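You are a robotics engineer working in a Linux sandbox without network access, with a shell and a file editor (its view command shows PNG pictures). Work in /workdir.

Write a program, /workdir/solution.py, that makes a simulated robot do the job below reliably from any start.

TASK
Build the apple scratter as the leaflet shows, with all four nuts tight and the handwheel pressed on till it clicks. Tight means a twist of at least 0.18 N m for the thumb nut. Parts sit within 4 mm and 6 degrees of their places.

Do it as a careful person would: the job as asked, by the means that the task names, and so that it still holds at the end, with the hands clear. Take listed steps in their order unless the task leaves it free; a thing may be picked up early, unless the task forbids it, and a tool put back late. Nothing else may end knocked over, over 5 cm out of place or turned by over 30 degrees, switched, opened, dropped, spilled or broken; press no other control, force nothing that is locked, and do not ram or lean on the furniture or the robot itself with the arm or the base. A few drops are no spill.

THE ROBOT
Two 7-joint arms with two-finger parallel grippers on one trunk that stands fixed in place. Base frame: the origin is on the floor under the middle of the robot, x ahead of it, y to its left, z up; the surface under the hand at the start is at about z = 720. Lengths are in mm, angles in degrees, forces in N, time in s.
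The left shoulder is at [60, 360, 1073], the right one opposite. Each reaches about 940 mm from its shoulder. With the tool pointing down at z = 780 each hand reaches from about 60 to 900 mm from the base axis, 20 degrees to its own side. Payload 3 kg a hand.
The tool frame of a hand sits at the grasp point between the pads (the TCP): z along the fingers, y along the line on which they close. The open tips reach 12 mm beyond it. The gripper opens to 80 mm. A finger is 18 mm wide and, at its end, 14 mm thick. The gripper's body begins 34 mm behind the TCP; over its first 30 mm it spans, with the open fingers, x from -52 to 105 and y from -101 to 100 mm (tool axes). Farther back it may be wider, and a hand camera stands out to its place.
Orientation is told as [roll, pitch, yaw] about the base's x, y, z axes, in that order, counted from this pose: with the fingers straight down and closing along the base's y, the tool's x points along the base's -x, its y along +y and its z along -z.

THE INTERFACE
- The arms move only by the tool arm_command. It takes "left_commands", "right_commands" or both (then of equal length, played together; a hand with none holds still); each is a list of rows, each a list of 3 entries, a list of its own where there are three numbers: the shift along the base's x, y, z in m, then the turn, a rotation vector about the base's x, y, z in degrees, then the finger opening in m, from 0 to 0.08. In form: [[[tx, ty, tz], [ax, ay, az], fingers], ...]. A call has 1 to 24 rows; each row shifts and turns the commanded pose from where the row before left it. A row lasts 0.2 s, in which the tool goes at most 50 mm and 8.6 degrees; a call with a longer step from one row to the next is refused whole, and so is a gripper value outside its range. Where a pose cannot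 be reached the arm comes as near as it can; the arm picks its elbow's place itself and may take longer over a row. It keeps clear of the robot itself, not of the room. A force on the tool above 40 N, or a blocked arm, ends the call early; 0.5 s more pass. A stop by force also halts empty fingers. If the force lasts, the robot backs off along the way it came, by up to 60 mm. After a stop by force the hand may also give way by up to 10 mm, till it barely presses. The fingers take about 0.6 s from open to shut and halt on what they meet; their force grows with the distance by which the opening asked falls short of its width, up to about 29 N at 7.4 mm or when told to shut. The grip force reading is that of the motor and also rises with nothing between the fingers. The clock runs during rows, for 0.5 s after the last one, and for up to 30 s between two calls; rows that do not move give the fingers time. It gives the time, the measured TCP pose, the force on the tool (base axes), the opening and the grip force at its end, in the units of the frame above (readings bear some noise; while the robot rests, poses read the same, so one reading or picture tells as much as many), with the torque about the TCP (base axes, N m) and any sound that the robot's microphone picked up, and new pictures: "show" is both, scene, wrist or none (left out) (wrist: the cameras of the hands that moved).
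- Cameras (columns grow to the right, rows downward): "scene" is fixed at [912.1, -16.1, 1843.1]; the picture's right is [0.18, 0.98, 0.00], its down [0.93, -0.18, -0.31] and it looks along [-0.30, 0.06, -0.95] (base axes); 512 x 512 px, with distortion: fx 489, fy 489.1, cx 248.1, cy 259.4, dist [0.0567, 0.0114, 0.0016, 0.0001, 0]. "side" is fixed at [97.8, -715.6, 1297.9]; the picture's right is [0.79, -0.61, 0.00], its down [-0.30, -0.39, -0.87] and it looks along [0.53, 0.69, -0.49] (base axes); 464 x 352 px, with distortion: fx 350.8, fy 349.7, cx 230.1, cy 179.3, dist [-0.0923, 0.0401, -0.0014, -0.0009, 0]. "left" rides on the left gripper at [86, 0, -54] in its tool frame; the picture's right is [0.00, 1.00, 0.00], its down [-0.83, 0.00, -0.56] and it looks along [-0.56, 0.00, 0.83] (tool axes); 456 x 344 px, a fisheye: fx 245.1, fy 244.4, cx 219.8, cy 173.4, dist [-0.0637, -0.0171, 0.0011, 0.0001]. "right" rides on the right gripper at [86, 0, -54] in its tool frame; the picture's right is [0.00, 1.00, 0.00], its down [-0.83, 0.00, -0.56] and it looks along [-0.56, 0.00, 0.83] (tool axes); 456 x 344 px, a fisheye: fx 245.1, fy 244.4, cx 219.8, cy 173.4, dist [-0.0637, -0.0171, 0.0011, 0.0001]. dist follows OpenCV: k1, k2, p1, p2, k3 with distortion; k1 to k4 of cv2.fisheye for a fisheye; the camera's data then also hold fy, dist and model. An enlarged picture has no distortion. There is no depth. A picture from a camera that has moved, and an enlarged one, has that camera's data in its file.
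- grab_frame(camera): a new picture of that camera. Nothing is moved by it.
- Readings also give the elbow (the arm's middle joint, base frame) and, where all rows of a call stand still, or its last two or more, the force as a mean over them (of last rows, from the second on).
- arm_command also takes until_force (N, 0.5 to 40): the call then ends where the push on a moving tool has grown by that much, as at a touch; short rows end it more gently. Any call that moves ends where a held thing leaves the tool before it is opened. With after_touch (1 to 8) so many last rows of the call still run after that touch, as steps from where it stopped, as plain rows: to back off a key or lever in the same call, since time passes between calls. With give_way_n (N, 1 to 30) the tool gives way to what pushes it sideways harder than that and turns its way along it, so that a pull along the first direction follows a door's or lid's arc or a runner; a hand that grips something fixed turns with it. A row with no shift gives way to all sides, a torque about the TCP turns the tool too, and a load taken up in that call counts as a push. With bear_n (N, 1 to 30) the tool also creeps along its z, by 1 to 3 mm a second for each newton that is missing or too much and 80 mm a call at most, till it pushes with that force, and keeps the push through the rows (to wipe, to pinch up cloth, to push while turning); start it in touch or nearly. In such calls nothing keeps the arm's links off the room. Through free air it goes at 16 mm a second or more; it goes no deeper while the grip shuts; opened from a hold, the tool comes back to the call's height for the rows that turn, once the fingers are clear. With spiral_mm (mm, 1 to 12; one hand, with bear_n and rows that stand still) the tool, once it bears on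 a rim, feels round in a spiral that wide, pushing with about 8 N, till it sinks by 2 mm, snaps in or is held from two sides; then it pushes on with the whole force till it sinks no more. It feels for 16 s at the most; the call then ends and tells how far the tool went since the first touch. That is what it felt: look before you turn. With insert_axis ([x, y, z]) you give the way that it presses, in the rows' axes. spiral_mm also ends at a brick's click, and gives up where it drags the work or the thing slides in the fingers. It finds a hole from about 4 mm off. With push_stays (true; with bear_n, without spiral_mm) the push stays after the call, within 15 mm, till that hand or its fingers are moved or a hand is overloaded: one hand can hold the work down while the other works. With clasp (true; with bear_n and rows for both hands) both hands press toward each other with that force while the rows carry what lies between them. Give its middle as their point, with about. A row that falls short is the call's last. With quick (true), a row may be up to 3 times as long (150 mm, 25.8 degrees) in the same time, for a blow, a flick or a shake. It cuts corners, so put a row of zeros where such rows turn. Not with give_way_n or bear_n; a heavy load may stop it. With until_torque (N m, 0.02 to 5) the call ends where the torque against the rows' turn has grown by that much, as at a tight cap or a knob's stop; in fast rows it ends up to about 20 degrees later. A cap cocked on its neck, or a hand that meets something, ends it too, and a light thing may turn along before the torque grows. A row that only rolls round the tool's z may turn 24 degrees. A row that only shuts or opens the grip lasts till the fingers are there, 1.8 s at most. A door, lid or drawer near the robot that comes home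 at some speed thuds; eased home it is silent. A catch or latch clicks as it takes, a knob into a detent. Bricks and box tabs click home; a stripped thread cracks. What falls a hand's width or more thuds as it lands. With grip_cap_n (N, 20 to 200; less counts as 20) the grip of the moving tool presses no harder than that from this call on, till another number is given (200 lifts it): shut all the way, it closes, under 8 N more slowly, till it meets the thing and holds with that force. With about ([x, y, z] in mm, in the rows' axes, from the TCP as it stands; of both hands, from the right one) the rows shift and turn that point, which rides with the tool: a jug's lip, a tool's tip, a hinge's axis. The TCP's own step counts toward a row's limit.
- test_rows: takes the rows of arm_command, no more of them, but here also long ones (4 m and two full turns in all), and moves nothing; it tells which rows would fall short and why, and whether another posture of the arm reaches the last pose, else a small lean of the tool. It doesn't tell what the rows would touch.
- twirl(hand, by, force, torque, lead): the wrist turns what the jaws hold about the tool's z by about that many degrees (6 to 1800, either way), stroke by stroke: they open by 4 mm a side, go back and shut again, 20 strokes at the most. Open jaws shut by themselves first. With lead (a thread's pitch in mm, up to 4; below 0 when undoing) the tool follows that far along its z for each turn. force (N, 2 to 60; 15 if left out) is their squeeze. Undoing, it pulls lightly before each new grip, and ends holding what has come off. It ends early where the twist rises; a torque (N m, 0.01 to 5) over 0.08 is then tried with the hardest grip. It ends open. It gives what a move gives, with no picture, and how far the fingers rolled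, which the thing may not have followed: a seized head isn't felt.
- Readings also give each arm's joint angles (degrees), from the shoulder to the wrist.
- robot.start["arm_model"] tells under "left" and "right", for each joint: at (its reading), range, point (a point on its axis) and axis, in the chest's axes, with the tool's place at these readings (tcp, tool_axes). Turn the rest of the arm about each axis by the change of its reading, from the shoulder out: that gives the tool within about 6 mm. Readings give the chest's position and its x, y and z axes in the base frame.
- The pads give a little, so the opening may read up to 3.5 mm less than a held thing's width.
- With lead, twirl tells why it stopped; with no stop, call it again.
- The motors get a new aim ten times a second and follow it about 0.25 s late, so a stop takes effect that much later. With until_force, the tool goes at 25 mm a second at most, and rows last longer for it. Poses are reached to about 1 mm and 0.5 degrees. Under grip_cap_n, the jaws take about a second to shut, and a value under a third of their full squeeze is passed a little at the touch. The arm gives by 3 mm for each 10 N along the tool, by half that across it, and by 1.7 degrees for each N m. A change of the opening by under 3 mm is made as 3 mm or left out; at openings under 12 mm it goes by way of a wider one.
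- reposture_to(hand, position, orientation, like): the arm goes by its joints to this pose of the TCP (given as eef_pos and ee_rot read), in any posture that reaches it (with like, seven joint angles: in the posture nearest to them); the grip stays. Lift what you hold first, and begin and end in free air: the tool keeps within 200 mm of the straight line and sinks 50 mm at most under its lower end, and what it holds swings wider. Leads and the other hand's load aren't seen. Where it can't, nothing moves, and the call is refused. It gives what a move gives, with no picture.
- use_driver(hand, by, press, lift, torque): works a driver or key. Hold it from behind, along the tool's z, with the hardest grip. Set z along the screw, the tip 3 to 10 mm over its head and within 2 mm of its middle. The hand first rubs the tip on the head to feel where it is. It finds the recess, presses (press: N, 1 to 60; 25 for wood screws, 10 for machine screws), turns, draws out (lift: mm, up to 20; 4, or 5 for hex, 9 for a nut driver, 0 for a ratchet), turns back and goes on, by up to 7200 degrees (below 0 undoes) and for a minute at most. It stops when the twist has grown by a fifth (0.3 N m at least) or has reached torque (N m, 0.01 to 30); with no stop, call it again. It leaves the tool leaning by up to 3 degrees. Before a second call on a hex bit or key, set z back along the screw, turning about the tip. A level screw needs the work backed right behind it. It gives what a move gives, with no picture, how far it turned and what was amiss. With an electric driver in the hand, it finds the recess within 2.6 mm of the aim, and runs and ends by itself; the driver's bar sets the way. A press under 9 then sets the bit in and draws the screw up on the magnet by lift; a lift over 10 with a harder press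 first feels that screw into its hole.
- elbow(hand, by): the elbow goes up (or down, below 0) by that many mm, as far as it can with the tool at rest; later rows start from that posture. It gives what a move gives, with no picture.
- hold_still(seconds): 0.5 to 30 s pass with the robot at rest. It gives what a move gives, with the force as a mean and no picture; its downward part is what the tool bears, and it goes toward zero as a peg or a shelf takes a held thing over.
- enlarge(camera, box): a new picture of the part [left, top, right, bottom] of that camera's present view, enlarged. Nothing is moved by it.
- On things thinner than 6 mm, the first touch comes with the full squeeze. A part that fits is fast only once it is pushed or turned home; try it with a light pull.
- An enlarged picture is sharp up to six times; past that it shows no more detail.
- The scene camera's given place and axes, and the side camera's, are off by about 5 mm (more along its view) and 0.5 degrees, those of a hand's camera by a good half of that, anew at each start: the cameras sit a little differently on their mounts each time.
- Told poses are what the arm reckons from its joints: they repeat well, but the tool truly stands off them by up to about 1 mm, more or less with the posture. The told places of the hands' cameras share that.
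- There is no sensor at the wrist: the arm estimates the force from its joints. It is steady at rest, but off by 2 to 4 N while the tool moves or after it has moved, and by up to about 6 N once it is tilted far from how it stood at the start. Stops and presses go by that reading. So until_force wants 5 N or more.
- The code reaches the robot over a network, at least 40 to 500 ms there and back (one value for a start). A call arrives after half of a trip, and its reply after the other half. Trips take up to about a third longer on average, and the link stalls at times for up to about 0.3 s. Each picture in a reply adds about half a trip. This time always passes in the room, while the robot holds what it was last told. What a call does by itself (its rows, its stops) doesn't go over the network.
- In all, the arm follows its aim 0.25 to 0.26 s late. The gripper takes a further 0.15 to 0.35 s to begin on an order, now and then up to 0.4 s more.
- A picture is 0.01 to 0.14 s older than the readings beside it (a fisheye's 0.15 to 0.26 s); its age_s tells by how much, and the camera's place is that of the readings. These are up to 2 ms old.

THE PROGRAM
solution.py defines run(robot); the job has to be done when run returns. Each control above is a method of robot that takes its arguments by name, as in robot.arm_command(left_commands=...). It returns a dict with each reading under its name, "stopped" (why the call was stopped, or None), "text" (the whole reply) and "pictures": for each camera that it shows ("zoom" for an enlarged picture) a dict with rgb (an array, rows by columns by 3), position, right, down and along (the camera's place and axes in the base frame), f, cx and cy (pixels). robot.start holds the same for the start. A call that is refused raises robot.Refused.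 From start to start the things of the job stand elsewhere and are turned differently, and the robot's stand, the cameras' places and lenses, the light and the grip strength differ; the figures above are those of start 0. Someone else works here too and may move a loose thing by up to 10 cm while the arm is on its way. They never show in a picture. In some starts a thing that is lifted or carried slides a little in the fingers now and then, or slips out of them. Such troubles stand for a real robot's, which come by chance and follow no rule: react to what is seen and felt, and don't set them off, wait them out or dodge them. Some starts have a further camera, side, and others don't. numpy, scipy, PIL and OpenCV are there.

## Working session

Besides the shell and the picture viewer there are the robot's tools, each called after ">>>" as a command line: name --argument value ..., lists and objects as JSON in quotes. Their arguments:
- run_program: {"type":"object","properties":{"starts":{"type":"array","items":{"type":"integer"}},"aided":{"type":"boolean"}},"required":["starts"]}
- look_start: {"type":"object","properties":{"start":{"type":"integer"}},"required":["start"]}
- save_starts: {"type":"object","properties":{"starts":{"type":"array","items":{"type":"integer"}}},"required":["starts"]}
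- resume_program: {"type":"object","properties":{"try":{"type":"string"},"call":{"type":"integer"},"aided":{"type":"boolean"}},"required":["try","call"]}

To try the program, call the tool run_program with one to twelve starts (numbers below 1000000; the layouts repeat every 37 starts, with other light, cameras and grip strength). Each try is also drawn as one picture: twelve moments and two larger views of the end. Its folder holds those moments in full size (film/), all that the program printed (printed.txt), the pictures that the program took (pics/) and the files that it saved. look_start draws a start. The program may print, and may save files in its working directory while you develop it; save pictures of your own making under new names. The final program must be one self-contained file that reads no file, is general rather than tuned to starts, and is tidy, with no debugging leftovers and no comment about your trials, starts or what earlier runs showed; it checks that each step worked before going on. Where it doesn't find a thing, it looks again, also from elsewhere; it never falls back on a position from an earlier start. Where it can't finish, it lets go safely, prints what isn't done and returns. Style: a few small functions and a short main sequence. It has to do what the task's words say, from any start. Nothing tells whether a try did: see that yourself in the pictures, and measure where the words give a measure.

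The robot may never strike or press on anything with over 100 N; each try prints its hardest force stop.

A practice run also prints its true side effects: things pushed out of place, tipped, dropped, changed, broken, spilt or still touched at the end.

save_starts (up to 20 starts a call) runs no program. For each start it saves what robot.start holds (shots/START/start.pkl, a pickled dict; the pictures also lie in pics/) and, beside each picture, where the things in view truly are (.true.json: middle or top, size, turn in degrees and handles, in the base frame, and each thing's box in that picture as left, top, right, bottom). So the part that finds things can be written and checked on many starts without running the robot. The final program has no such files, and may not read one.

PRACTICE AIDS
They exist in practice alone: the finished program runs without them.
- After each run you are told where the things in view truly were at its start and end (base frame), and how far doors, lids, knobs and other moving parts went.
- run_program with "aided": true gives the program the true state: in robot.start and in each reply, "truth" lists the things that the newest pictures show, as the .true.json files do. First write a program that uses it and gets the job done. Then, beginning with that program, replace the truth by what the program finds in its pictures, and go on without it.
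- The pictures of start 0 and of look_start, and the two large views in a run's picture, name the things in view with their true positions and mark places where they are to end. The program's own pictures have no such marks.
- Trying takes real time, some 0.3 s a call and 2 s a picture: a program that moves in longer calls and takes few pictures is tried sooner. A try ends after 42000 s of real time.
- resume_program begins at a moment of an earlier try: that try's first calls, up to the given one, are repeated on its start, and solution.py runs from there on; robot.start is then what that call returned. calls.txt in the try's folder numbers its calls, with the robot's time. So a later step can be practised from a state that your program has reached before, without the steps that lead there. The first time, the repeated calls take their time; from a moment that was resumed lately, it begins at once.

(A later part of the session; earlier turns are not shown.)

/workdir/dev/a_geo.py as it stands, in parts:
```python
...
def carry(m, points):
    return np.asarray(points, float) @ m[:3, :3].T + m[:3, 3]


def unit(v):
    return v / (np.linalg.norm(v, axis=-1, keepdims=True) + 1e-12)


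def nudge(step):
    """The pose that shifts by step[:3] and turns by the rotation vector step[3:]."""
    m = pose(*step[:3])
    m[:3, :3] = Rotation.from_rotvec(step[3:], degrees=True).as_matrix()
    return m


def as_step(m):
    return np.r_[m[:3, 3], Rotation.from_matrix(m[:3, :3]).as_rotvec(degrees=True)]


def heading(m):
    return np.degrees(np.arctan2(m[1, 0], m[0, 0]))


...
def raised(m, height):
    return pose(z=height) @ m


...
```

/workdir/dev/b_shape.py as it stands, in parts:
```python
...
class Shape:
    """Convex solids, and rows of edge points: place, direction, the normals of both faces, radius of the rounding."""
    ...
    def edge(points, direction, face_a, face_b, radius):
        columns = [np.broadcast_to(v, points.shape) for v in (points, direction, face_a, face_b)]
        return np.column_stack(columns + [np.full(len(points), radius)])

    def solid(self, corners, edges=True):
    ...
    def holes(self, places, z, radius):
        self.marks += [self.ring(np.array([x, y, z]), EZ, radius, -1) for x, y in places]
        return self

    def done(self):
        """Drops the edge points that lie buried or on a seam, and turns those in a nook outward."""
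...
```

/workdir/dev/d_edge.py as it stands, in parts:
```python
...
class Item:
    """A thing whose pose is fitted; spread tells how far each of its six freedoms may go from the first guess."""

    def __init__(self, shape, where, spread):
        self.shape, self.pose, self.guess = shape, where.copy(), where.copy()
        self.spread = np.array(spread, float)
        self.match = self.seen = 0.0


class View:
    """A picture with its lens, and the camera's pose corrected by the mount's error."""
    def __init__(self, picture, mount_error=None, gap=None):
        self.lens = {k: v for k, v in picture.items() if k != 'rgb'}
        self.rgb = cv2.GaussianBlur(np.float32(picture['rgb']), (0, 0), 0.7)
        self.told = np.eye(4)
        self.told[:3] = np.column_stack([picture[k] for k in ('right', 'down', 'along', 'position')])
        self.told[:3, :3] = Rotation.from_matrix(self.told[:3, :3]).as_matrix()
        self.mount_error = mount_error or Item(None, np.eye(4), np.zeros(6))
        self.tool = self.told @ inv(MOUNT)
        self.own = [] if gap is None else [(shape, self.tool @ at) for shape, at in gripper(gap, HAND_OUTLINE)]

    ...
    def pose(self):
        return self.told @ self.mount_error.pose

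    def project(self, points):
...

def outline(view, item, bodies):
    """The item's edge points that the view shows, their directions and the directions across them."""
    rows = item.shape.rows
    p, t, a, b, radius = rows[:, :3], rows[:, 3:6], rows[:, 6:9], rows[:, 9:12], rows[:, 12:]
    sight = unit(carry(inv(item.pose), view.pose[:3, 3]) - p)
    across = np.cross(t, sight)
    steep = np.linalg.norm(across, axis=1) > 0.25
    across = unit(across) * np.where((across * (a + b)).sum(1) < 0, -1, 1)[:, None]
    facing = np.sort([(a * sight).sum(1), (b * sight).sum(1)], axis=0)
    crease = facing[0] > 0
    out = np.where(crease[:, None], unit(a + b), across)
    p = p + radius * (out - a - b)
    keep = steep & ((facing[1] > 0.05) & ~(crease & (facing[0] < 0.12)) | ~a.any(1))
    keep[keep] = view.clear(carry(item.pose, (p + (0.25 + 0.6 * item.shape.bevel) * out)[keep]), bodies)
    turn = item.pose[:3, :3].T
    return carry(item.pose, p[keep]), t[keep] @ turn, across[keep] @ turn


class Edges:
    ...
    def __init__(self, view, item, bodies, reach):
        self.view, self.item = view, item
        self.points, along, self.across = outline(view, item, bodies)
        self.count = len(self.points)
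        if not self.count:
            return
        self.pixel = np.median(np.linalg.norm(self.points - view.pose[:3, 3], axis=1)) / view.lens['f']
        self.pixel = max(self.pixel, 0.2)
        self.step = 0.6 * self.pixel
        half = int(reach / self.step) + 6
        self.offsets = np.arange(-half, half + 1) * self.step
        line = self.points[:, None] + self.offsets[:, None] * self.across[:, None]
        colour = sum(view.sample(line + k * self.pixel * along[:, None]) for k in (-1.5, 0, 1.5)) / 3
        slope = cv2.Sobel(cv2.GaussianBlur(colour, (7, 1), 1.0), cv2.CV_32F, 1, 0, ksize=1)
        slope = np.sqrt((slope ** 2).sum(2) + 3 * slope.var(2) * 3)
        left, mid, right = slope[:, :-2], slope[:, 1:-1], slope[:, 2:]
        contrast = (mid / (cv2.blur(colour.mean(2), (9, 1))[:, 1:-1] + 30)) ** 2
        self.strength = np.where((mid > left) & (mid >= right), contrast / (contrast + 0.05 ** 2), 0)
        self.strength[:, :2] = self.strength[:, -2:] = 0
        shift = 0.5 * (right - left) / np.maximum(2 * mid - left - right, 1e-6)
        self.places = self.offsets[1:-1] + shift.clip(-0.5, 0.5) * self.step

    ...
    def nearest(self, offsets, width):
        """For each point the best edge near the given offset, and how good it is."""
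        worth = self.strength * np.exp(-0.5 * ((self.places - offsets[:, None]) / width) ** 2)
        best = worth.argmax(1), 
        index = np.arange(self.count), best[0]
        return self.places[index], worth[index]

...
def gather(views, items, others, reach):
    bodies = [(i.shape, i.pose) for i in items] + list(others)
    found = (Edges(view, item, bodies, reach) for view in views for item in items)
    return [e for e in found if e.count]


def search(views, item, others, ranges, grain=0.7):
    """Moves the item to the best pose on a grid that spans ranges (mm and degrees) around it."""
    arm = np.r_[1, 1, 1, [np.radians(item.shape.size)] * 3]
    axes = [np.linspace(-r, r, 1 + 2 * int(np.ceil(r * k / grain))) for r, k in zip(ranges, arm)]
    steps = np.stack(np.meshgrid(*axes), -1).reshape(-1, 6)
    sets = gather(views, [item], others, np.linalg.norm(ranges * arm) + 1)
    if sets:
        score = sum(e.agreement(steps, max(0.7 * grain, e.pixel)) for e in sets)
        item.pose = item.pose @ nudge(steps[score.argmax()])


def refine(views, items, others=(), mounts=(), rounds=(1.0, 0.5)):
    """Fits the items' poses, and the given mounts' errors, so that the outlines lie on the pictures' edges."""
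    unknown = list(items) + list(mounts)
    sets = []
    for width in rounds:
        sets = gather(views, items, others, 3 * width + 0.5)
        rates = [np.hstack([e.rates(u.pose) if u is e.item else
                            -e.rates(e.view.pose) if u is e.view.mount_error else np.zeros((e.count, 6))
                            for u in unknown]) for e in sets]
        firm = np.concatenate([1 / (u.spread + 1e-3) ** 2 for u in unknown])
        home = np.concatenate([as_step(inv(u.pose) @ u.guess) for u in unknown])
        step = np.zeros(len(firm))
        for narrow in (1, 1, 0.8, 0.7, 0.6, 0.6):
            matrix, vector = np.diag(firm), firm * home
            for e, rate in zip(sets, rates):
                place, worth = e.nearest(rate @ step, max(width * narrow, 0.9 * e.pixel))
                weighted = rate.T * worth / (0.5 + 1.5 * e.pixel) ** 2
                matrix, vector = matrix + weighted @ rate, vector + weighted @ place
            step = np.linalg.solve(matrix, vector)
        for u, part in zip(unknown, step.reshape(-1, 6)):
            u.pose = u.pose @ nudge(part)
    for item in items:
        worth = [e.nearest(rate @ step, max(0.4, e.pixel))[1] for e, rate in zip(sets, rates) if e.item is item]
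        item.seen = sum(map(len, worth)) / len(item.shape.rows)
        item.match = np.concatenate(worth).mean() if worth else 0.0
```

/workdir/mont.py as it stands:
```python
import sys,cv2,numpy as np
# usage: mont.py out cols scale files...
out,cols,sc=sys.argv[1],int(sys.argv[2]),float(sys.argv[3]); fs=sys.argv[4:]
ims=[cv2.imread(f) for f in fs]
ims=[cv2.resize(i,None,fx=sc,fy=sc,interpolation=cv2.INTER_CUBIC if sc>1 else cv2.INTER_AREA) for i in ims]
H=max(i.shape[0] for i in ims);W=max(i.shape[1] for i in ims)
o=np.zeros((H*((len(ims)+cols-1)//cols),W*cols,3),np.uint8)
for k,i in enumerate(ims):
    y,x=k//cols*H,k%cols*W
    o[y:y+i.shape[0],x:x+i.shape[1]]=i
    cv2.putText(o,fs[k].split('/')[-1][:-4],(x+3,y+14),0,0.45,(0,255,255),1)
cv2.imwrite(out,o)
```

```bash
cd /workdir
cat > dev/c_parts.py <<'E'


# ---------------------------------------------------------------- the parts (origin: middle of the underside)

RODS = [(x, y) for x in (60, -60) for y in (80, -80)]
ROD_TOP = 160.5


def base_shape():
    s = Shape(0.3, 4).box((-82, 82), (-105, 105), (0, 15))
    s.box((44, 82), (-105, 105), (15, 18), 'x').box((-44, 44), (64, 105), (15, 18), 'y')
    s.bevel, s.spacing = 1.0, 2.5
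    for x, y in RODS:
        s.rod((x, y, 18), (x, y, ROD_TOP), 3.95)
    return s.done()


def dish_shape():
    s = Shape(1.0).box((-41, 41), (-61, 61), (0, 3), edges=False)
    s.box((40, 42.5), (-56, 56), (3, 30), 'x', edges=False).box((-36, 36), (60, 62.5), (3, 30), 'y', edges=False)
    for sign, (out, along, half, length) in itertools.product((1, -1), ((EX, EY, 42.5, 54), (EY, EX, 62.5, 34))):
        for inset, z, side, up in ((0, 30, 1, 1), (2.8, 30, -1, 1), (1.2, 0, 1, -1)):
            middle = sign * (half - inset) * out + z * EZ
            line = s.along(middle - length * along, middle + length * along)
            s.marks.append(s.edge(line, along, up * EZ, side * sign * out, 1.0))
    return s.done()


def cheek_shape():
    s = Shape().box((-10, 10), (-95, 95), (0, 41.5)).box((-10, 10), (-33.5, 33.5), (41.5, 78.5))
    s.box((-10, 10), (13, 33.5), (78.5, 100), 'y').box((-5.5, 10), (33.5, 42.5), (41.5, 100), 'y')
    return s.box((-10, 10), (42.5, 95), (41.5, 100), 'y').holes([(0, 80), (0, -80)], 100, 4.5).done()


def bush_shape():
    s = Shape(0.8, 1.2).box((-10.5, 10.5), (-12.2, 12.2), (4.5, 14)).box((-10.5, 10.5), (5.5, 12.2), (14, 26), 'y')
    return s.box((10.5, 13), (-16, 16), (0, 14), 'x').box((10.5, 13), (5.5, 16), (14, 26), 'xy').done()


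def board_shape():
    return Shape(0.6, 2.5).box((-53.5, 53.5), (-4, 4), (0, 59)).box((-48.5, 48.5), (-4, 4), (59, 80)).done()


def drum_shape():
    """The origin lies on the axle, in the middle of the barrel."""
    s = Shape(0.6, 2.5)
    for a, b, radius in ((-78, -46, 4.9), (-46, 46, 27), (46, 80.5, 4.9), (80.5, 89.5, 9), (89.5, 110, 4.9)):
        s.rod((a, 0, 0), (b, 0, 0), radius)
    return s.done()


def rail_shape():
    return Shape(0.7).box((-10, 10), (-95, 95), (0, 22)).holes([(0, 80), (0, -80)], 22, 4.5).done()


def hopper_shape():
    s = Shape(0.6, 4).box((-71, 71), (-95, 95), (0, 8)).holes(RODS, 8, 4.7)
    levels = ((45, 36.5, 8), (63.5, 38.2, 62))
    for side in (1, -1):
        s.solid([(end * x, side * (y - wall), z) for end in (1, -1) for wall in (0, 5.2) for x, y, z in levels])
        s.solid([(side * (x - wall), end * (y - 5.2), z) for end in (1, -1) for wall in (0, 5.2) for x, y, z in levels])
    return s.done()


def nut_shape():
    return Shape(0.3, 1.5).rod((0, 0, 0), (0, 0, 9), 9.4).rod((0, 0, 9), (0, 0, 22), 13.2).holes([(0, 0)], 22, 4.2).done()


def wheel_shape():
    s = Shape(0.6, 2).rod((0, 0, 0), (0, 0, 27.5), 13).holes([(0, 0)], 27.5, 5.5)
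    s.bevel = 3.0
    s.rod((0, 0, 0), (0, 0, 10), 58).holes([(0, 0)], 10, 48)
    return s.rod((49.5, 0, 30), (49.5, 0, 52), 8).done()


SHAPES = dict(base=base_shape(), dish=dish_shape(), cheek=cheek_shape(), bush=bush_shape(), board=board_shape(),
              drum=drum_shape(), rail=rail_shape(), hopper=hopper_shape(), nut=nut_shape(), wheel=wheel_shape())


def hand_shapes(grow):
    finger = Shape().box((-9 - grow, 9 + grow), (-grow, 13.5 + grow), (-10, 10 + grow), edges=False)
    finger.solid([(x, y, z) for x in (-11 - grow, 11 + grow)
                  for z, inner, outer in ((-10, 8, 14), (-26, 9, 25), (-36, 9, 25))
                  for y in (inner - grow, outer + grow)], edges=False)
    body = Shape().solid([(side * (x + grow), y, z) for side in (1, -1) for y in (-101, 101)
                          for x, z in ((17, -35 + grow), (23, -60), (30, -125))], edges=False)
    return finger.done(), body.done()


HAND_OUTLINE = hand_shapes(3.0)


def gripper(gap, shapes):
    finger, body = shapes
    return [(finger, pose(y=gap / 2)), (finger, pose(y=-gap / 2, yaw=180)), (body, np.eye(4))]
E
python3 - <<'E'
import re
s=open('/workdir/dev/d_edge.py').read()
s=s.replace('''    """A thing whose pose is fitted; spread tells how far each of its six freedoms may go from the first guess."""

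    def __init__(self, shape, where, spread):
        self.shape, self.pose, self.guess = shape, where.copy(), where.copy()
        self.spread = np.array(spread, float)
        self.match = self.seen = 0.0
''','''    """Shapes fixed in one frame whose pose is fitted; spread tells how far its six freedoms may go from the guess."""

    def __init__(self, members, where, spread):
        self.members, self.pose, self.guess = members, where.copy(), where.copy()
        self.spread = np.array(spread, float)
        self.match = self.seen = 0.0

    @property
    def bodies(self):
        return [(shape, self.pose @ at) for shape, at in self.members]


def single(kind, where, spread):
    return Item([(SHAPES[kind], np.eye(4))], where, spread)
''')
s=s.replace("Item(None, np.eye(4), np.zeros(6))","Item([], np.eye(4), np.zeros(6))")
s=s.replace('''def outline(view, item, bodies):
    """The item's edge points that the view shows, their directions and the directions across them."""
    rows = item.shape.rows''','''def outline(view, shape, where, bodies):
    """The shape's edge points that the view shows, their directions and the directions across them."""
    rows = shape.rows''')
s=s.replace("sight = unit(carry(inv(item.pose), view.pose[:3, 3]) - p)","sight = unit(carry(inv(where), view.pose[:3, 3]) - p)")
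s=s.replace('''carry(item.pose, (p + (0.25 + 0.6 * item.shape.bevel) * out)[keep]), bodies)
    turn = item.pose[:3, :3].T
    return carry(item.pose, p[keep]), t[keep] @ turn, across[keep] @ turn''','''carry(where, (p + (0.25 + 0.6 * radius * a.any(1)[:, None]) * out)[keep]), bodies)
    turn = where[:3, :3].T
    return carry(where, p[keep]), t[keep] @ turn, across[keep] @ turn''')
s=s.replace("self.points, along, self.across = outline(view, item, bodies)","self.points, along, self.across = map(np.vstack, zip(*(outline(view, *b, bodies) for b in item.bodies)))")
s=s.replace("bodies = [(i.shape, i.pose) for i in items] + list(others)","bodies = [b for item in items for b in item.bodies] + list(others)")
s=s.replace("[np.radians(item.shape.size)] * 3]","[np.radians(max(shape.size for shape, _ in item.members))] * 3]")
s=s.replace("/ len(item.shape.rows)","/ sum(len(shape.rows) for shape, _ in item.members)")
s=s.replace('''        best = worth.argmax(1), 
        index = np.arange(self.count), best[0]''','''        index = np.arange(self.count), worth.argmax(1)''')
open('/workdir/dev/d_edge.py','w').write(s)
E
cat > dev/f_arm.py <<'E'


# ---------------------------------------------------------------- the arms

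def split(tool):
    """A tool pose as its place, its lean from straight down (a level rotation vector) and its yaw."""
    axis = np.cross(-EZ, tool[:3, 2])
    lean = unit(axis) * np.degrees(np.arccos(np.clip(-tool[2, 2], -1, 1)))
    return np.r_[tool[:3, 3], lean[:2], heading(inv(nudge(np.r_[0, 0, 0, lean])) @ tool @ DOWN)]


def join(v):
    return nudge(np.r_[v[:5], 0]) @ pose(yaw=v[5]) @ DOWN


class Link:
    """The robot and its latest readings."""

    def __init__(self, robot):
        self.robot, self.readings = robot, dict(robot.start)

    def call(self, name, **arguments):
        reply = getattr(self.robot, name)(**arguments)
        self.readings.update(reply)
        return reply


class Arm:
    def __init__(self, link, name):
        self.link, self.name = link, name
        self.side = 1 if name == 'left' else -1
        model = link.robot.start['arm_model'][name]
        self.shoulder = np.add(model['point'][0], link.robot.start['chest position'])
        self.lens = link.robot.start['pictures'][name]
        self.mount_error = Item([], np.eye(4), (3, 3, 3, 0.4, 0.4, 0.4))
        self.opening = self.read('finger_gap')

    def read(self, what):
        return self.link.readings[f'{self.name}_{what}']

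    @property
    def tool(self):
        return pose(*self.read('eef_pos'), *self.read('ee_rot')) @ DOWN

    def wound(self, tool):
        """The tool's pose split up, with the yaw counted within the last joint's range; and that joint's angle."""
        v = split(tool)
        bearing = np.degrees(np.arctan2(*(v[:2] - self.shoulder[:2])[::-1]))
        twist = (self.side * (v[5] - bearing) + 225) % 360 - 225
        v[5] = bearing + self.side * twist
        return v, twist

    def path(self, start, goal, pace=40.0):
        a, b = self.wound(start)[0], self.wound(goal)[0]
        turn = np.linalg.norm(b[3:5] - a[3:5]) + abs(b[5] - a[5])
        n = int(np.ceil(max(np.linalg.norm(b[:3] - a[:3]) / pace, turn / 8, 1)))
        shares = np.arange(1, n + 1) / n if n < 3 else np.r_[(np.arange(n) + 0.5) / n, 1]
        return [join(a + share * (b - a)) for share in shares]

    def rows(self, poses, start=None):
        poses = [self.tool if start is None else start] + list(poses)
        return [[((b[:3, 3] - a[:3, 3]) / 1000).tolist(), as_step(b @ inv(a))[3:].tolist(), self.opening / 1000]
                for a, b in zip(poses, poses[1:])]

    def send(self, poses, **options):
        """Runs through the poses; tells why the arm stopped early, if it did."""
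        rows = self.rows(poses)
        for first in range(0, len(rows), 24):
            reply = self.link.call('arm_command', **{self.name + '_commands': rows[first:first + 24]}, **options)
            if reply['stopped']:
                return reply['stopped']
        return None

    def go(self, *goals, pace=40.0, rest=1, **options):
        poses = [self.tool]
        for goal in goals:
            poses += self.path(poses[-1], goal, pace)
        return self.send(poses[1:] + poses[-1:] * rest, **options)

    def settle(self, goal, within=0.35, tries=4):
        """Brings the tool to the goal closely; a fading shake frees the joints from their friction."""
        for _ in range(tries):
            error = as_step(inv(goal) @ self.tool)
            if np.abs(error[:3]).max() < within and np.abs(error[3:]).max() < 0.6 * within:
                return
            shake = [goal @ nudge(k * np.array([1.2, 1.2, 0, 0.4, 0.4, 0.7])) for k in (1, -0.75, 0.5, -0.3, 0.15, 0, 0)]
            self.send(self.path(self.tool, goal, 10) + shake)

    def fingers(self, opening, **options):
        self.opening = opening
        self.send([self.tool] * 3, **options)
        return self.read('finger_gap')

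    def look(self, points=None):
        """A picture of the hand's camera; enlarged around the points, if there are any."""
        gap = self.read('finger_gap')
        if points is None:
            return View(self.link.call('grab_frame', camera=self.name)['pictures'][self.name], self.mount_error, gap)
        camera = self.tool @ MOUNT
        wide = View({**self.lens, **dict(zip(('right', 'down', 'along', 'position'), camera[:3].T))}, self.mount_error)
        pixels, size = wide.project(points), np.array(wide.rgb.shape[1::-1])
        low, high = pixels.min(0).clip(0, size), pixels.max(0).clip(0, size)
        half = np.clip((high - low).max() / 2 + 6, 38, size[1] / 2)
        middle = np.clip((low + high) / 2, half, size - half)
        box = np.r_[middle - half, middle + half].astype(int).tolist()
        return View(self.link.call('enlarge', camera=self.name, box=box)['pictures']['zoom'], self.mount_error, gap)
E
cat > dev/xdbg.py <<'E'

import pickle, time
np.set_printoptions(suppress=True,precision=2,linewidth=200)
def show(m): return '(%.1f %.1f %.1f | %.2f %.2f %.2f)'%(*m[:3,3],*Rotation.from_matrix(m[:3,:3]).as_euler('xyz',degrees=True))
def draw(view,items,others=(),scale=1,label='',gamma=0.75):
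    im=(255*(view.rgb[:,:,::-1]/255)**gamma).astype(np.uint8).copy()
    if scale!=1: im=cv2.resize(im,None,fx=scale,fy=scale,interpolation=cv2.INTER_CUBIC)
    for e in gather([view],items,others,2):
        w=e.nearest(np.zeros(e.count),max(0.4,e.pixel))[1]
        for q,k in zip((view.project(e.points)+.5)*scale-.5,w):
            cv2.circle(im,(int(q[0]*16),int(q[1]*16)),12,(255,255,0) if k>.4 else (255,0,255),-1,cv2.LINE_AA,4)
    cv2.putText(im,label,(3,28),0,.45,(0,255,255))
    return im
_n=[0]
def dump(name,view,items=(),others=()):
    _n[0]+=1
    cv2.imwrite(f'd{_n[0]:03d}_{name}.png',draw(view,list(items),others))
_call=Link.call
def _logged(self,name,**a):
    r=_call(self,name,**a)
    self.count=getattr(self,'count',0)+1
    known=('stopped','text','time_s','truth','pictures','chest position','chest axes')
    skip=('eef_pos','ee_rot','_force','ft_torque','finger_gap','joint angles','_elbow','mean force',"about the tool's z of")
    extra={k:v for k,v in r.items() if k not in known and not k.endswith(skip)}
    if name not in('enlarge','test_rows') and (r.get('stopped') or extra): print(f'   [{self.count}] {name} stopped={r.get("stopped")} {extra}')
    return r
Link.call=_logged
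def st(arm,tag=''):
    print(f'   {tag} #{arm.link.count} t={arm.link.readings["time_s"]} {arm.name} {show(arm.tool@DOWN)} F={arm.read("force")} T={arm.read("ft_torque")} gap={arm.read("finger_gap")} grip={arm.read("grip_force")}')
E
cat > dev/x1.py <<'E'

SLOTS=dict(dish=pose(z=15),cheekR=pose(60,0,18),cheekL=pose(-60,0,18,yaw=180))
def truth(link,name):
    return [pose(*t['centre'][:2],t['foot_top_z'][0],yaw=t['yaw']) for t in link.robot.start['truth'] if t['name']==name]
FLAT=(3,3,0,0,0,3)
def calibrate(arm,base,others):
    views=[]
    for yaw in (0,80,-80,-160):
        arm.go(pose(*base[:2,3],1010,yaw=arm.side*yaw)@DOWN,rest=3)
        views.append(arm.look())
    it=single('base',base,FLAT)
    refine(views,[it],others,[arm.mount_error],rounds=(5,4,3,2,1.5,1,.7))
    print(arm.name,'mount',as_step(arm.mount_error.pose),show(it.pose),it.match)
    for v in views: dump('cal',v,[it],others)
    return it.pose
def pick(arm,kind,where,grasp,opening,others,hover=90):
    arm.opening=opening
    top=(where@grasp).copy(); top[2,3]=1010
    here=arm.tool.copy(); here[2,3]=1010
    arm.go(here,top,raised(where@grasp,hover),rest=3)
    it=single(kind,where,(3,3,.3,0,0,3))
    v=arm.look(carry(where,SHAPES[kind].corners)); search([v],it,others,np.array([4,4,0,0,0,3])); it.guess=it.pose.copy(); refine([v],[it],others)
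    print(kind,'seen',show(it.pose),it.match,it.seen); dump(kind,v,[it],others)
    arm.go(raised(it.pose@grasp,25),it.pose@grasp,pace=20,rest=2); arm.settle(it.pose@grasp,.6); st(arm,'at grasp')
    arm.fingers(0); st(arm,'closed')
    grip=inv(arm.tool)@it.pose
    grip=inhand(arm,kind,grip,others)
    arm.go(raised(arm.tool,30),pace=10,rest=3); st(arm,'lifted')
    return inhand(arm,kind,grip,others)
def inhand(arm,kind,grip,others):
    v=arm.look(carry(arm.tool@grip,SHAPES[kind].corners))
    it=Item([(SHAPES[kind],grip)],arm.tool,(2,1,2,.5,3,.7)); refine([v],[it],others,rounds=(2,1,.5))
    print('   in hand moved',as_step(inv(arm.tool)@it.pose),it.match,it.seen,'cam-tool',as_step(inv(arm.tool)@v.tool)); dump('held',v,[it],others)
    return inv(arm.tool)@it.pose@grip
def place(arm,kind,grip,base,slot,entry,placed,others):
    goal=lambda lift: raised(base@slot,lift)@inv(grip)
    here=arm.tool.copy(); top=goal(0); here[2,3]=top[2,3]=max(goal(entry+25)[2,3],raised(pose(z=900)@inv(grip),0)[2,3])
    arm.go(here,top,goal(entry+6),rest=2)
    for k in range(2):
        arm.settle(goal(entry+5))
        v=arm.look()
        b=Item([(SHAPES['base'],np.eye(4))]+placed,base,(2,2,.7,.05,.05,1)); h=Item([(SHAPES[kind],grip)],arm.tool,(.7,.3,.7,.1,1,.3))
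        refine([v],[b,h],others,rounds=(2,1,.6)); dump('aim',v,[b,h],others)
        print('   base',show(b.pose),round(b.match,2),'held moved',as_step(inv(arm.tool)@h.pose),round(h.match,2))
        base=b.pose; grip=inv(arm.tool)@h.pose@grip
    arm.settle(goal(entry+3)); print('   err',as_step(inv(goal(entry+3))@arm.tool)); st(arm,'hover')
    for lift in [entry,entry-2,entry-4][:max(1,int(entry//2))]:
        s=arm.go(goal(lift),pace=2,rest=2,until_force=6); st(arm,f'down {lift}')
        if s: break
    grip=inhand(arm,kind,grip,others)
    s=arm.go(raised(arm.tool,goal(-2)[2,3]-arm.tool[2,3]),pace=10,rest=1,until_force=8); st(arm,'down'); print('   height above slot',(inv(base@slot)@arm.tool@grip)[2,3])
    inhand(arm,kind,grip,others)
    arm.fingers(arm.read('finger_gap')+10); arm.go(raised(arm.tool,120),pace=20,rest=3)
    v=arm.look(); it=single(kind,base@slot,(2,2,2,1,1,1)); b=Item([(SHAPES['base'],np.eye(4))]+placed,base,(2,2,.7,.05,.05,1)); refine([v],[b,it],others,rounds=(2,1,.6)); dump('placed',v,[b,it],others)
    print('   placed',as_step(inv(b.pose@slot)@it.pose),it.match,'base',show(b.pose))
    placed.append((SHAPES[kind],inv(b.pose)@it.pose))
    return b.pose
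def run(robot):
    link=Link(robot); L,R=Arm(link,'left'),Arm(link,'right')
    base=truth(link,'scratter base')[0]; cheeks=truth(link,'oak cheek')
    others=[(SHAPES['cheek'],c) for c in cheeks]
    L.go(pose(400,480,1050)@DOWN)
    calibrate(R,base,others); R.go(pose(400,-480,1050)@DOWN)
    base=calibrate(L,base,others)
    placed=[]
    dish=truth(link,'pulp dish')[0]
    g=pick(L,'dish',dish,pose(-41.2,-15,25,yaw=90)@DOWN,30,others)
    base=place(L,'dish',g,base,SLOTS['dish'],3,placed,others)
    g=pick(L,'cheek',cheeks[0],pose(0,-23,88,yaw=90)@DOWN,36,others[1:],70)
    base=place(L,'cheek',g,base,SLOTS['cheekR'],ROD_TOP-18,placed,others[1:])
    g=pick(L,'cheek',cheeks[1],pose(0,23,88,yaw=-90)@DOWN,36,[],70)
    base=place(L,'cheek',g,base,SLOTS['cheekL'],ROD_TOP-18,placed,[])
    print('STATE',repr([L.mount_error.pose.round(5).tolist(),R.mount_error.pose.round(5).tolist(),base.round(5).tolist()]))
E
cat > build.sh <<'E'
#!/bin/bash
# build.sh [extra files]: concatenates the modules
cd /workdir; cat dev/[a-w]_*.py "$@" > solution.py; python3 -m py_compile solution.py
E
chmod +x build.sh; ./build.sh dev/xdbg.py dev/x1.py
```

```text
(no output)
```

>>> run_program --starts '[1]' --aided true

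```text
start 1: the program ran to its end; ended at 197 s after 107 calls; force stops 0; side effects: none; picture: runs/007_start1/film.png
truly, at the start (base frame, mm): scratter base middle [550.0, 1.0, 801.0], turned -78.0 degrees; pulp dish middle [655.0, 433.0, 735.0], turned -121.0 degrees; oak cheek middle [555.0, 154.0, 770.0], turned -93.0 degrees; top rail middle [546.0, -150.0, 731.0], turned -90.0 degrees; bronze bush middle [355.0, -71.0, 733.0], turned -122.0 degrees; oak cheek middle [575.0, 206.0, 770.0], turned 92.0 degrees; top rail middle [628.0, -227.0, 731.0], turned -94.0 degrees; bronze bush middle [486.0, -286.0, 733.0], turned -120.0 degrees; breast board middle [550.0, 300.0, 768.0], turned 0.0 degrees; breast board middle [550.0, 260.0, 768.0], turned 0.0 degrees; studded drum middle [741.0, 209.0, 758.0], turned 180.0 degrees; green hopper middle [525.0, -425.0, 751.0], turned 89.0 degrees; thumb nut middle [721.0, -57.0, 731.0], turned -161.0 degrees; thumb nut middle [849.0, 239.0, 731.0], turned -64.0 degrees; thumb nut middle [589.0, -292.0, 731.0], turned -79.0 degrees; thumb nut middle [794.0, -46.0, 731.0], turned -93.0 degrees
truly, at the end (base frame, mm): scratter base middle [550.0, 1.0, 801.0], turned -78.0 degrees; pulp dish middle [550.0, 1.0, 750.0], turned -78.0 degrees; oak cheek middle [563.0, -58.0, 790.0], turned -78.0 degrees; top rail middle [546.0, -150.0, 731.0], turned -90.0 degrees; bronze bush middle [355.0, -71.0, 733.0], turned -122.0 degrees; oak cheek middle [537.0, 59.0, 790.0], turned 102.0 degrees; top rail middle [628.0, -227.0, 731.0], turned -94.0 degrees; bronze bush middle [486.0, -286.0, 733.0], turned -120.0 degrees; breast board middle [550.0, 300.0, 768.0], turned 0.0 degrees; breast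 board middle [550.0, 260.0, 768.0], turned 0.0 degrees; studded drum middle [741.0, 209.0, 758.0], turned -180.0 degrees; green hopper middle [525.0, -425.0, 751.0], turned 89.0 degrees; thumb nut middle [721.0, -57.0, 731.0], turned -161.0 degrees; thumb nut middle [849.0, 239.0, 731.0], turned -64.0 degrees; thumb nut middle [589.0, -292.0, 731.0], turned -79.0 degrees; thumb nut middle [794.0, -46.0, 731.0], turned -93.0 degrees
 0.1 ]
   lifted #87 t=162.5 left (551.8 204.9 837.5 | 0.10 0.20 2.10) F=[-0.4, 0.6, -3.3] T=[-0.06, -0.17, -0.33] gap=20.0 grip=36.1
   in hand moved [-0.08  0.1   0.03  0.    0.08  0.01] 0.8958657457817331 0.19350282485875706 cam-tool [-0.52 -0.13  0.13 -0.08  0.02  0.09]
   [91] grab_frame stopped=None {'taken': ''}
   base (550.8 0.7 719.6 | 0.00 0.05 -77.94) 0.69 held moved [ 0.34  0.12 -0.19  0.    0.01 -0.03] 0.89
   [96] grab_frame stopped=None {'taken': ''}
   base (551.2 0.6 719.2 | -0.01 0.05 -77.95) 0.7 held moved [-0.34 -0.05  0.08 -0.    0.01  0.03] 0.9
   err [-0.03  0.28  0.01  0.02 -0.05 -0.02]
   hover #98 t=181.7 left (514.6 54.4 972.1 | 0.10 -0.00 12.40) F=[0.8, 0.6, -2.0] T=[0.15, 0.11, -0.38] gap=20.0 grip=36.2
   down 142.5 #99 t=183.1 left (514.9 54.0 968.5 | 0.10 -0.00 12.40) F=[0.8, 0.6, -1.5] T=[0.0, 0.13, -0.3] gap=20.0 grip=36.5
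   down 140.5 #100 t=184.3 left (514.7 54.0 967.7 | 0.10 -0.00 12.40) F=[1.1, 0.5, -1.9] T=[0.03, 0.16, -0.26] gap=20.0 grip=35.7
   down 138.5 #101 t=185.7 left (514.8 54.0 964.8 | 0.10 -0.00 12.40) F=[0.5, -0.3, -2.4] T=[0.13, 0.13, -0.05] gap=20.0 grip=35.5
   in hand moved [-0.14 -0.05  0.2  -0.    0.01 -0.05] 0.8986415412194485 0.19491525423728814 cam-tool [-0.67 -0.14  0.17 -0.09 -0.02  0.07]
   [103] arm_command stopped=stopped in row 16 (left hand): the force on the tool changed by as much as was asked; the commanded pose now lies on the row's line, as far along as the tool got {'stopped in row 16 (left hand)': "the force on the tool changed by as much as was asked; the commanded pose now lies on the row's line, as far along as the tool got"}
   down #103 t=192.3 left (514.7 54.1 828.1 | 0.10 -0.00 12.40) F=[0.4, 0.5, -2.8] T=[0.19, 0.07, -0.12] gap=20.0 grip=36.2
   height above slot 1.3124625668599492
   in hand moved [ 0.2  -0.19 -0.04 -0.06  0.05 -0.25] 0.627701928422296 0.19491525423728814 cam-tool [-0.47 -0.51  0.2  -0.07 -0.    0.06]
   [107] grab_frame stopped=None {'taken': ''}
   placed [ 0.3  -0.06  0.46 -0.12 -0.08 -0.08] 0.9242433036638554 base (550.9 0.6 719.3 | -0.02 0.05 -77.96)
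STATE [[[1.0, 0.00074, 0.00022, 1.20303], [-0.00074, 1.0, 0.00139, -0.63956], [-0.00022, -0.00139, 1.0, 2.16333], [0.0, 0.0, 0.0, 1.0]], [[1.0, 0.00102, 0.00188, 2.92236], [-0.00102, 1.0, 0.00099, -1.62903], [-0.00188, -0.00099, 1.0, 4.54711], [0.0, 0.0, 0.0, 1.0]], [[0.20857, 0.97801, 0.00054, 550.8614], [-0.97801, 0.20857, -0.00084, 0.56544], [-0.00094, -0.00035, 1.0, 719.27445], [0.0, 0.0, 0.0, 1.0]]]
```

```bash
cd /workdir; R=$(ls -d runs/* | tail -1); cat $R/printed.txt | cut -c1-260; ls $R
```

```text
   [3] grab_frame stopped=None {'taken': ''}
   [5] grab_frame stopped=None {'taken': ''}
   [8] grab_frame stopped=None {'taken': ''}
   [10] grab_frame stopped=None {'taken': ''}
right mount [ 2.92 -1.63  4.55 -0.06  0.11 -0.06] (549.7 -0.4 720.0 | -0.00 0.00 -77.90) 0.7221927139745536
   [13] grab_frame stopped=None {'taken': ''}
   [15] grab_frame stopped=None {'taken': ''}
   [18] grab_frame stopped=None {'taken': ''}
   [20] grab_frame stopped=None {'taken': ''}
left mount [ 1.2  -0.64  2.16 -0.08  0.01 -0.04] (551.2 1.2 720.0 | 0.00 0.00 -78.06) 0.7378889330138078
dish seen (655.5 433.6 719.4 | -0.00 0.00 -120.99) 0.6337143403842851 0.6468926553672316
   at grasp #25 t=55.8 left (664.4 476.5 744.9 | 0.00 -0.10 -31.10) F=[1.1, 0.4, -0.8] T=[-0.03, 0.1, -0.12] gap=30.4 grip=0.1
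   closed #26 t=57.4 left (664.4 476.5 744.9 | -0.00 -0.00 -31.10) F=[0.7, 0.2, 0.0] T=[-0.03, 0.04, -0.11] gap=3.0 grip=36.4
   in hand moved [-0.39  0.19  0.77 -0.08 -0.31  0.18] 0.8371928384324303 0.5282485875706214 cam-tool [-0.47 -0.03  0.21 -0.06  0.01  0.04]
   lifted #28 t=59.6 left (663.8 476.5 774.6 | 0.10 -0.00 -31.10) F=[0.0, 1.0, -1.3] T=[0.27, -0.07, -0.26] gap=3.0 grip=35.9
   in hand moved [-0.41  0.32  0.25  0.13  0.14  0.26] 0.8770020269344012 0.5225988700564972 cam-tool [-0.53  0.55  0.01 -0.02  0.01  0.02]
   [36] grab_frame stopped=None {'taken': ''}
   base (551.6 0.5 720.2 | -0.00 0.01 -78.03) 0.77 held moved [-0.1  -0.18  0.04 -0.01 -0.2   0.04] 0.69
   [40] grab_frame stopped=None {'taken': ''}
   base (551.4 0.2 720.5 | -0.01 0.01 -78.02) 0.77 held moved [ 0.18 -0.26 -0.13  0.    0.07  0.06] 0.7
   err [-0.1  -0.34 -0.22 -0.04  0.1   0.01]
   hover #44 t=90.7 left (528.1 37.1 768.1 | 0.10 0.40 12.40) F=[0.2, -0.3, -1.1] T=[0.27, -0.02, 0.02] gap=3.0 grip=36.4
   down 3 #45 t=92.1 left (528.2 37.3 764.7 | 0.10 0.40 12.40) F=[-0.3, 0.3, -0.6] T=[0.33, -0.01, -0.1] gap=3.0 grip=36.1
   in hand moved [-0.25  0.15  0.13 -0.05 -0.07 -0.2 ] 0.8156928889064347 0.5225988700564972 cam-tool [-0.61 -0.03  0.07 -0.06 -0.02  0.  ]
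   down #47 t=93.3 left (528.1 37.7 760.4 | 0.10 0.30 12.40) F=[-0.6, 1.2, -0.5] T=[0.14, -0.31, -0.11] gap=3.0 grip=36.5
   height above slot -1.66128356485547
   in hand moved [-0.01 -0.26 -0.3   0.01 -0.57  0.01] 0.8230942138964206 0.5225988700564972 cam-tool [-0.59 -0.29  0.22 -0.02  0.05  0.02]
   [51] grab_frame stopped=None {'taken': ''}
   placed [-0.51 -0.33 -1.19  0.45  0.31  0.15] 0.7464824756021265 base (551.3 0.3 719.9 | -0.00 0.03 -78.03)
cheek seen (555.1 153.8 719.7 | -0.00 0.00 -93.15) 0.8305917481120392 0.3022598870056497
   at grasp #55 t=106.5 left (532.1 155.0 807.5 | 0.00 -0.20 -2.90) F=[-0.3, 0.6, 0.2] T=[0.1, 0.14, -0.09] gap=36.0 grip=0.1
   closed #56 t=108.1 left (532.0 155.1 807.5 | 0.00 -0.20 -2.90) F=[-0.2, 0.5, 0.4] T=[0.03, 0.03, -0.08] gap=20.0 grip=36.2
   in hand moved [-0.97  0.02  0.88 -0.02 -0.08 -0.03] 0.8961749790764537 0.19350282485875706 cam-tool [-0.59 -0.02 -0.1  -0.04 -0.    0.01]
   lifted #58 t=110.2 left (531.7 154.9 837.1 | -0.00 -0.00 -2.90) F=[1.3, 0.4, -3.2] T=[0.27, 0.17, -0.22] gap=20.0 grip=35.8
   in hand moved [-0.03  0.39 -0.01  0.    0.05  0.03] 0.9078815954077144 0.19350282485875706 cam-tool [-0.57  0.39 -0.2  -0.05 -0.    0.02]
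   [65] grab_frame stopped=None {'taken': ''}
   base (551.6 0.7 720.0 | -0.01 0.04 -78.06) 0.75 held moved [ 0.07 -0.55  0.34 -0.01  0.17 -0.02] 0.86
   [68] grab_frame stopped=None {'taken': ''}
   base (551.6 0.6 720.0 | -0.00 0.05 -78.04) 0.75 held moved [-0.   -0.12  0.2  -0.    0.09  0.02] 0.87
   err [ 0.16 -0.3   0.27 -0.28  0.13  0.3 ]
   hover #72 t=136.5 left (540.4 -63.2 972.4 | 0.30 -0.30 11.90) F=[0.1, 0.6, -1.5] T=[-0.09, -0.1, -0.12] gap=20.0 grip=36.6
   down 142.5 #73 t=137.9 left (540.2 -62.9 969.8 | -0.20 -0.20 12.40) F=[0.7, 0.6, -1.6] T=[0.06, -0.04, 0.24] gap=20.0 grip=35.7
   down 140.5 #74 t=139.3 left (540.2 -62.9 967.4 | -0.20 -0.50 12.40) F=[0.7, -0.4, -1.5] T=[0.24, 0.02, -0.05] gap=20.0 grip=35.6
   down 138.5 #75 t=140.5 left (541.0 -62.7 965.6 | 0.30 -0.40 11.90) F=[0.7, 0.0, -2.0] T=[0.11, 0.13, -0.08] gap=20.0 grip=35.9
   in hand moved [-0.24  0.02 -0.17  0.01 -0.05 -0.04] 0.8886442854995168 0.19491525423728814 cam-tool [-0.77 -0.23  0.06 -0.09  0.04 -0.  ]
   down #77 t=147.2 left (540.9 -62.9 827.9 | 0.10 -0.50 11.90) F=[0.4, 0.8, 3.3] T=[0.04, -0.32, -0.06] gap=20.0 grip=36.6
   height above slot 0.9447853369128438
   in hand moved [ 0.34 -0.06  0.13 -0.04  0.11  0.07] 0.6265376966432059 0.1963276836158192 cam-tool [-0.36 -0.27  0.3  -0.06 -0.03  0.03]
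   [81] grab_frame stopped=None {'taken': ''}
   placed [-0.24  0.22  0.22  0.28  0.05 -0.36] 0.888848316813612 base (551.7 0.9 720.2 | 0.01 0.05 -78.03)
cheek seen (574.5 206.2 719.8 | 0.00 -0.00 91.76) 0.84660025172059 0.2994350282485876
   at grasp #84 t=158.8 left (551.9 205.1 808.1 | 0.10 0.10 2.10) F=[0.2, 0.8, 1.2] T=[0.16, 0.03, -0.04] gap=36.0 grip=0.1
   closed #85 t=160.3 left (551.9 205.1 808.2 | 0.10 0.10 2.10) F=[0.6, 0.4, 1.0] T=[0.13, 0.16, -0.03] gap=20.0 grip=36.4
   in hand moved [-1.92 -0.69  1.07 -0.04 -0.04 -0.02] 0.9114926363459954 0.1977401129943503 cam-tool [-0.54 -0.27  0.24 -0.05 -0.    0.1 ]
   lifted #87 t=162.5 left (551.8 204.9 837.5 | 0.10 0.20 2.10) F=[-0.4, 0.6, -3.3] T=[-0.06, -0.17, -0.33] gap=20.0 grip=36.1
   in hand moved [-0.08  0.1   0.03  0.    0.08  0.01] 0.8958657457817331 0.19350282485875706 cam-tool [-0.52 -0.13  0.13 -0.08  0.02  0.09]
   [91] grab_frame stopped=None {'taken': ''}
   base (550.8 0.7 719.6 | 0.00 0.05 -77.94) 0.69 held moved [ 0.34  0.12 -0.19  0.    0.01 -0.03] 0.89
   [96] grab_frame stopped=None {'taken': ''}
   base (551.2 0.6 719.2 | -0.01 0.05 -77.95) 0.7 held moved [-0.34 -0.05  0.08 -0.    0.01  0.03] 0.9
   err [-0.03  0.28  0.01  0.02 -0.05 -0.02]
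   hover #98 t=181.7 left (514.6 54.4 972.1 | 0.10 -0.00 12.40) F=[0.8, 0.6, -2.0] T=[0.15, 0.11, -0.38] gap=20.0 grip=36.2
   down 142.5 #99 t=183.1 left (514.9 54.0 968.5 | 0.10 -0.00 12.40) F=[0.8, 0.6, -1.5] T=[0.0, 0.13, -0.3] gap=20.0 grip=36.5
   down 140.5 #100 t=184.3 left (514.7 54.0 967.7 | 0.10 -0.00 12.40) F=[1.1, 0.5, -1.9] T=[0.03, 0.16, -0.26] gap=20.0 grip=35.7
   down 138.5 #101 t=185.7 left (514.8 54.0 964.8 | 0.10 -0.00 12.40) F=[0.5, -0.3, -2.4] T=[0.13, 0.13, -0.05] gap=20.0 grip=35.5
   in hand moved [-0.14 -0.05  0.2  -0.    0.01 -0.05] 0.8986415412194485 0.19491525423728814 cam-tool [-0.67 -0.14  0.17 -0.09 -0.02  0.07]
   [103] arm_command stopped=stopped in row 16 (left hand): the force on the tool changed by as much as was asked; the commanded pose now lies on the row's line, as far along as the tool got {'stopped in row 16 (left hand)': "the force on the tool changed by a
   down #103 t=192.3 left (514.7 54.1 828.1 | 0.10 -0.00 12.40) F=[0.4, 0.5, -2.8] T=[0.19, 0.07, -0.12] gap=20.0 grip=36.2
   height above slot 1.3124625668599492
   in hand moved [ 0.2  -0.19 -0.04 -0.06  0.05 -0.25] 0.627701928422296 0.19491525423728814 cam-tool [-0.47 -0.51  0.2  -0.07 -0.    0.06]
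   [107] grab_frame stopped=None {'taken': ''}
   placed [ 0.3  -0.06  0.46 -0.12 -0.08 -0.08] 0.9242433036638554 base (550.9 0.6 719.3 | -0.02 0.05 -77.96)
STATE [[[1.0, 0.00074, 0.00022, 1.20303], [-0.00074, 1.0, 0.00139, -0.63956], [-0.00022, -0.00139, 1.0, 2.16333], [0.0, 0.0, 0.0, 1.0]], [[1.0, 0.00102, 0.00188, 2.92236], [-0.00102, 1.0, 0.00099, -1.62903], [-0.00188, -0.00099, 1.0, 4.54711], [0.0, 0.0, 0.0, 
calls.txt
d001_cal.png
d002_cal.png
d003_cal.png
d004_cal.png
d005_cal.png
d006_cal.png
d007_cal.png
d008_cal.png
d009_dish.png
d010_held.png
d011_held.png
d012_aim.png
d013_aim.png
d014_held.png
d015_held.png
d016_placed.png
d017_cheek.png
d018_held.png
d019_held.png
d020_aim.png
d021_aim.png
d022_held.png
d023_held.png
d024_placed.png
d025_cheek.png
d026_held.png
d027_held.png
d028_aim.png
d029_aim.png
d030_held.png
d031_held.png
d032_placed.png
film
film.png
pics
printed.txt
solution.py
```

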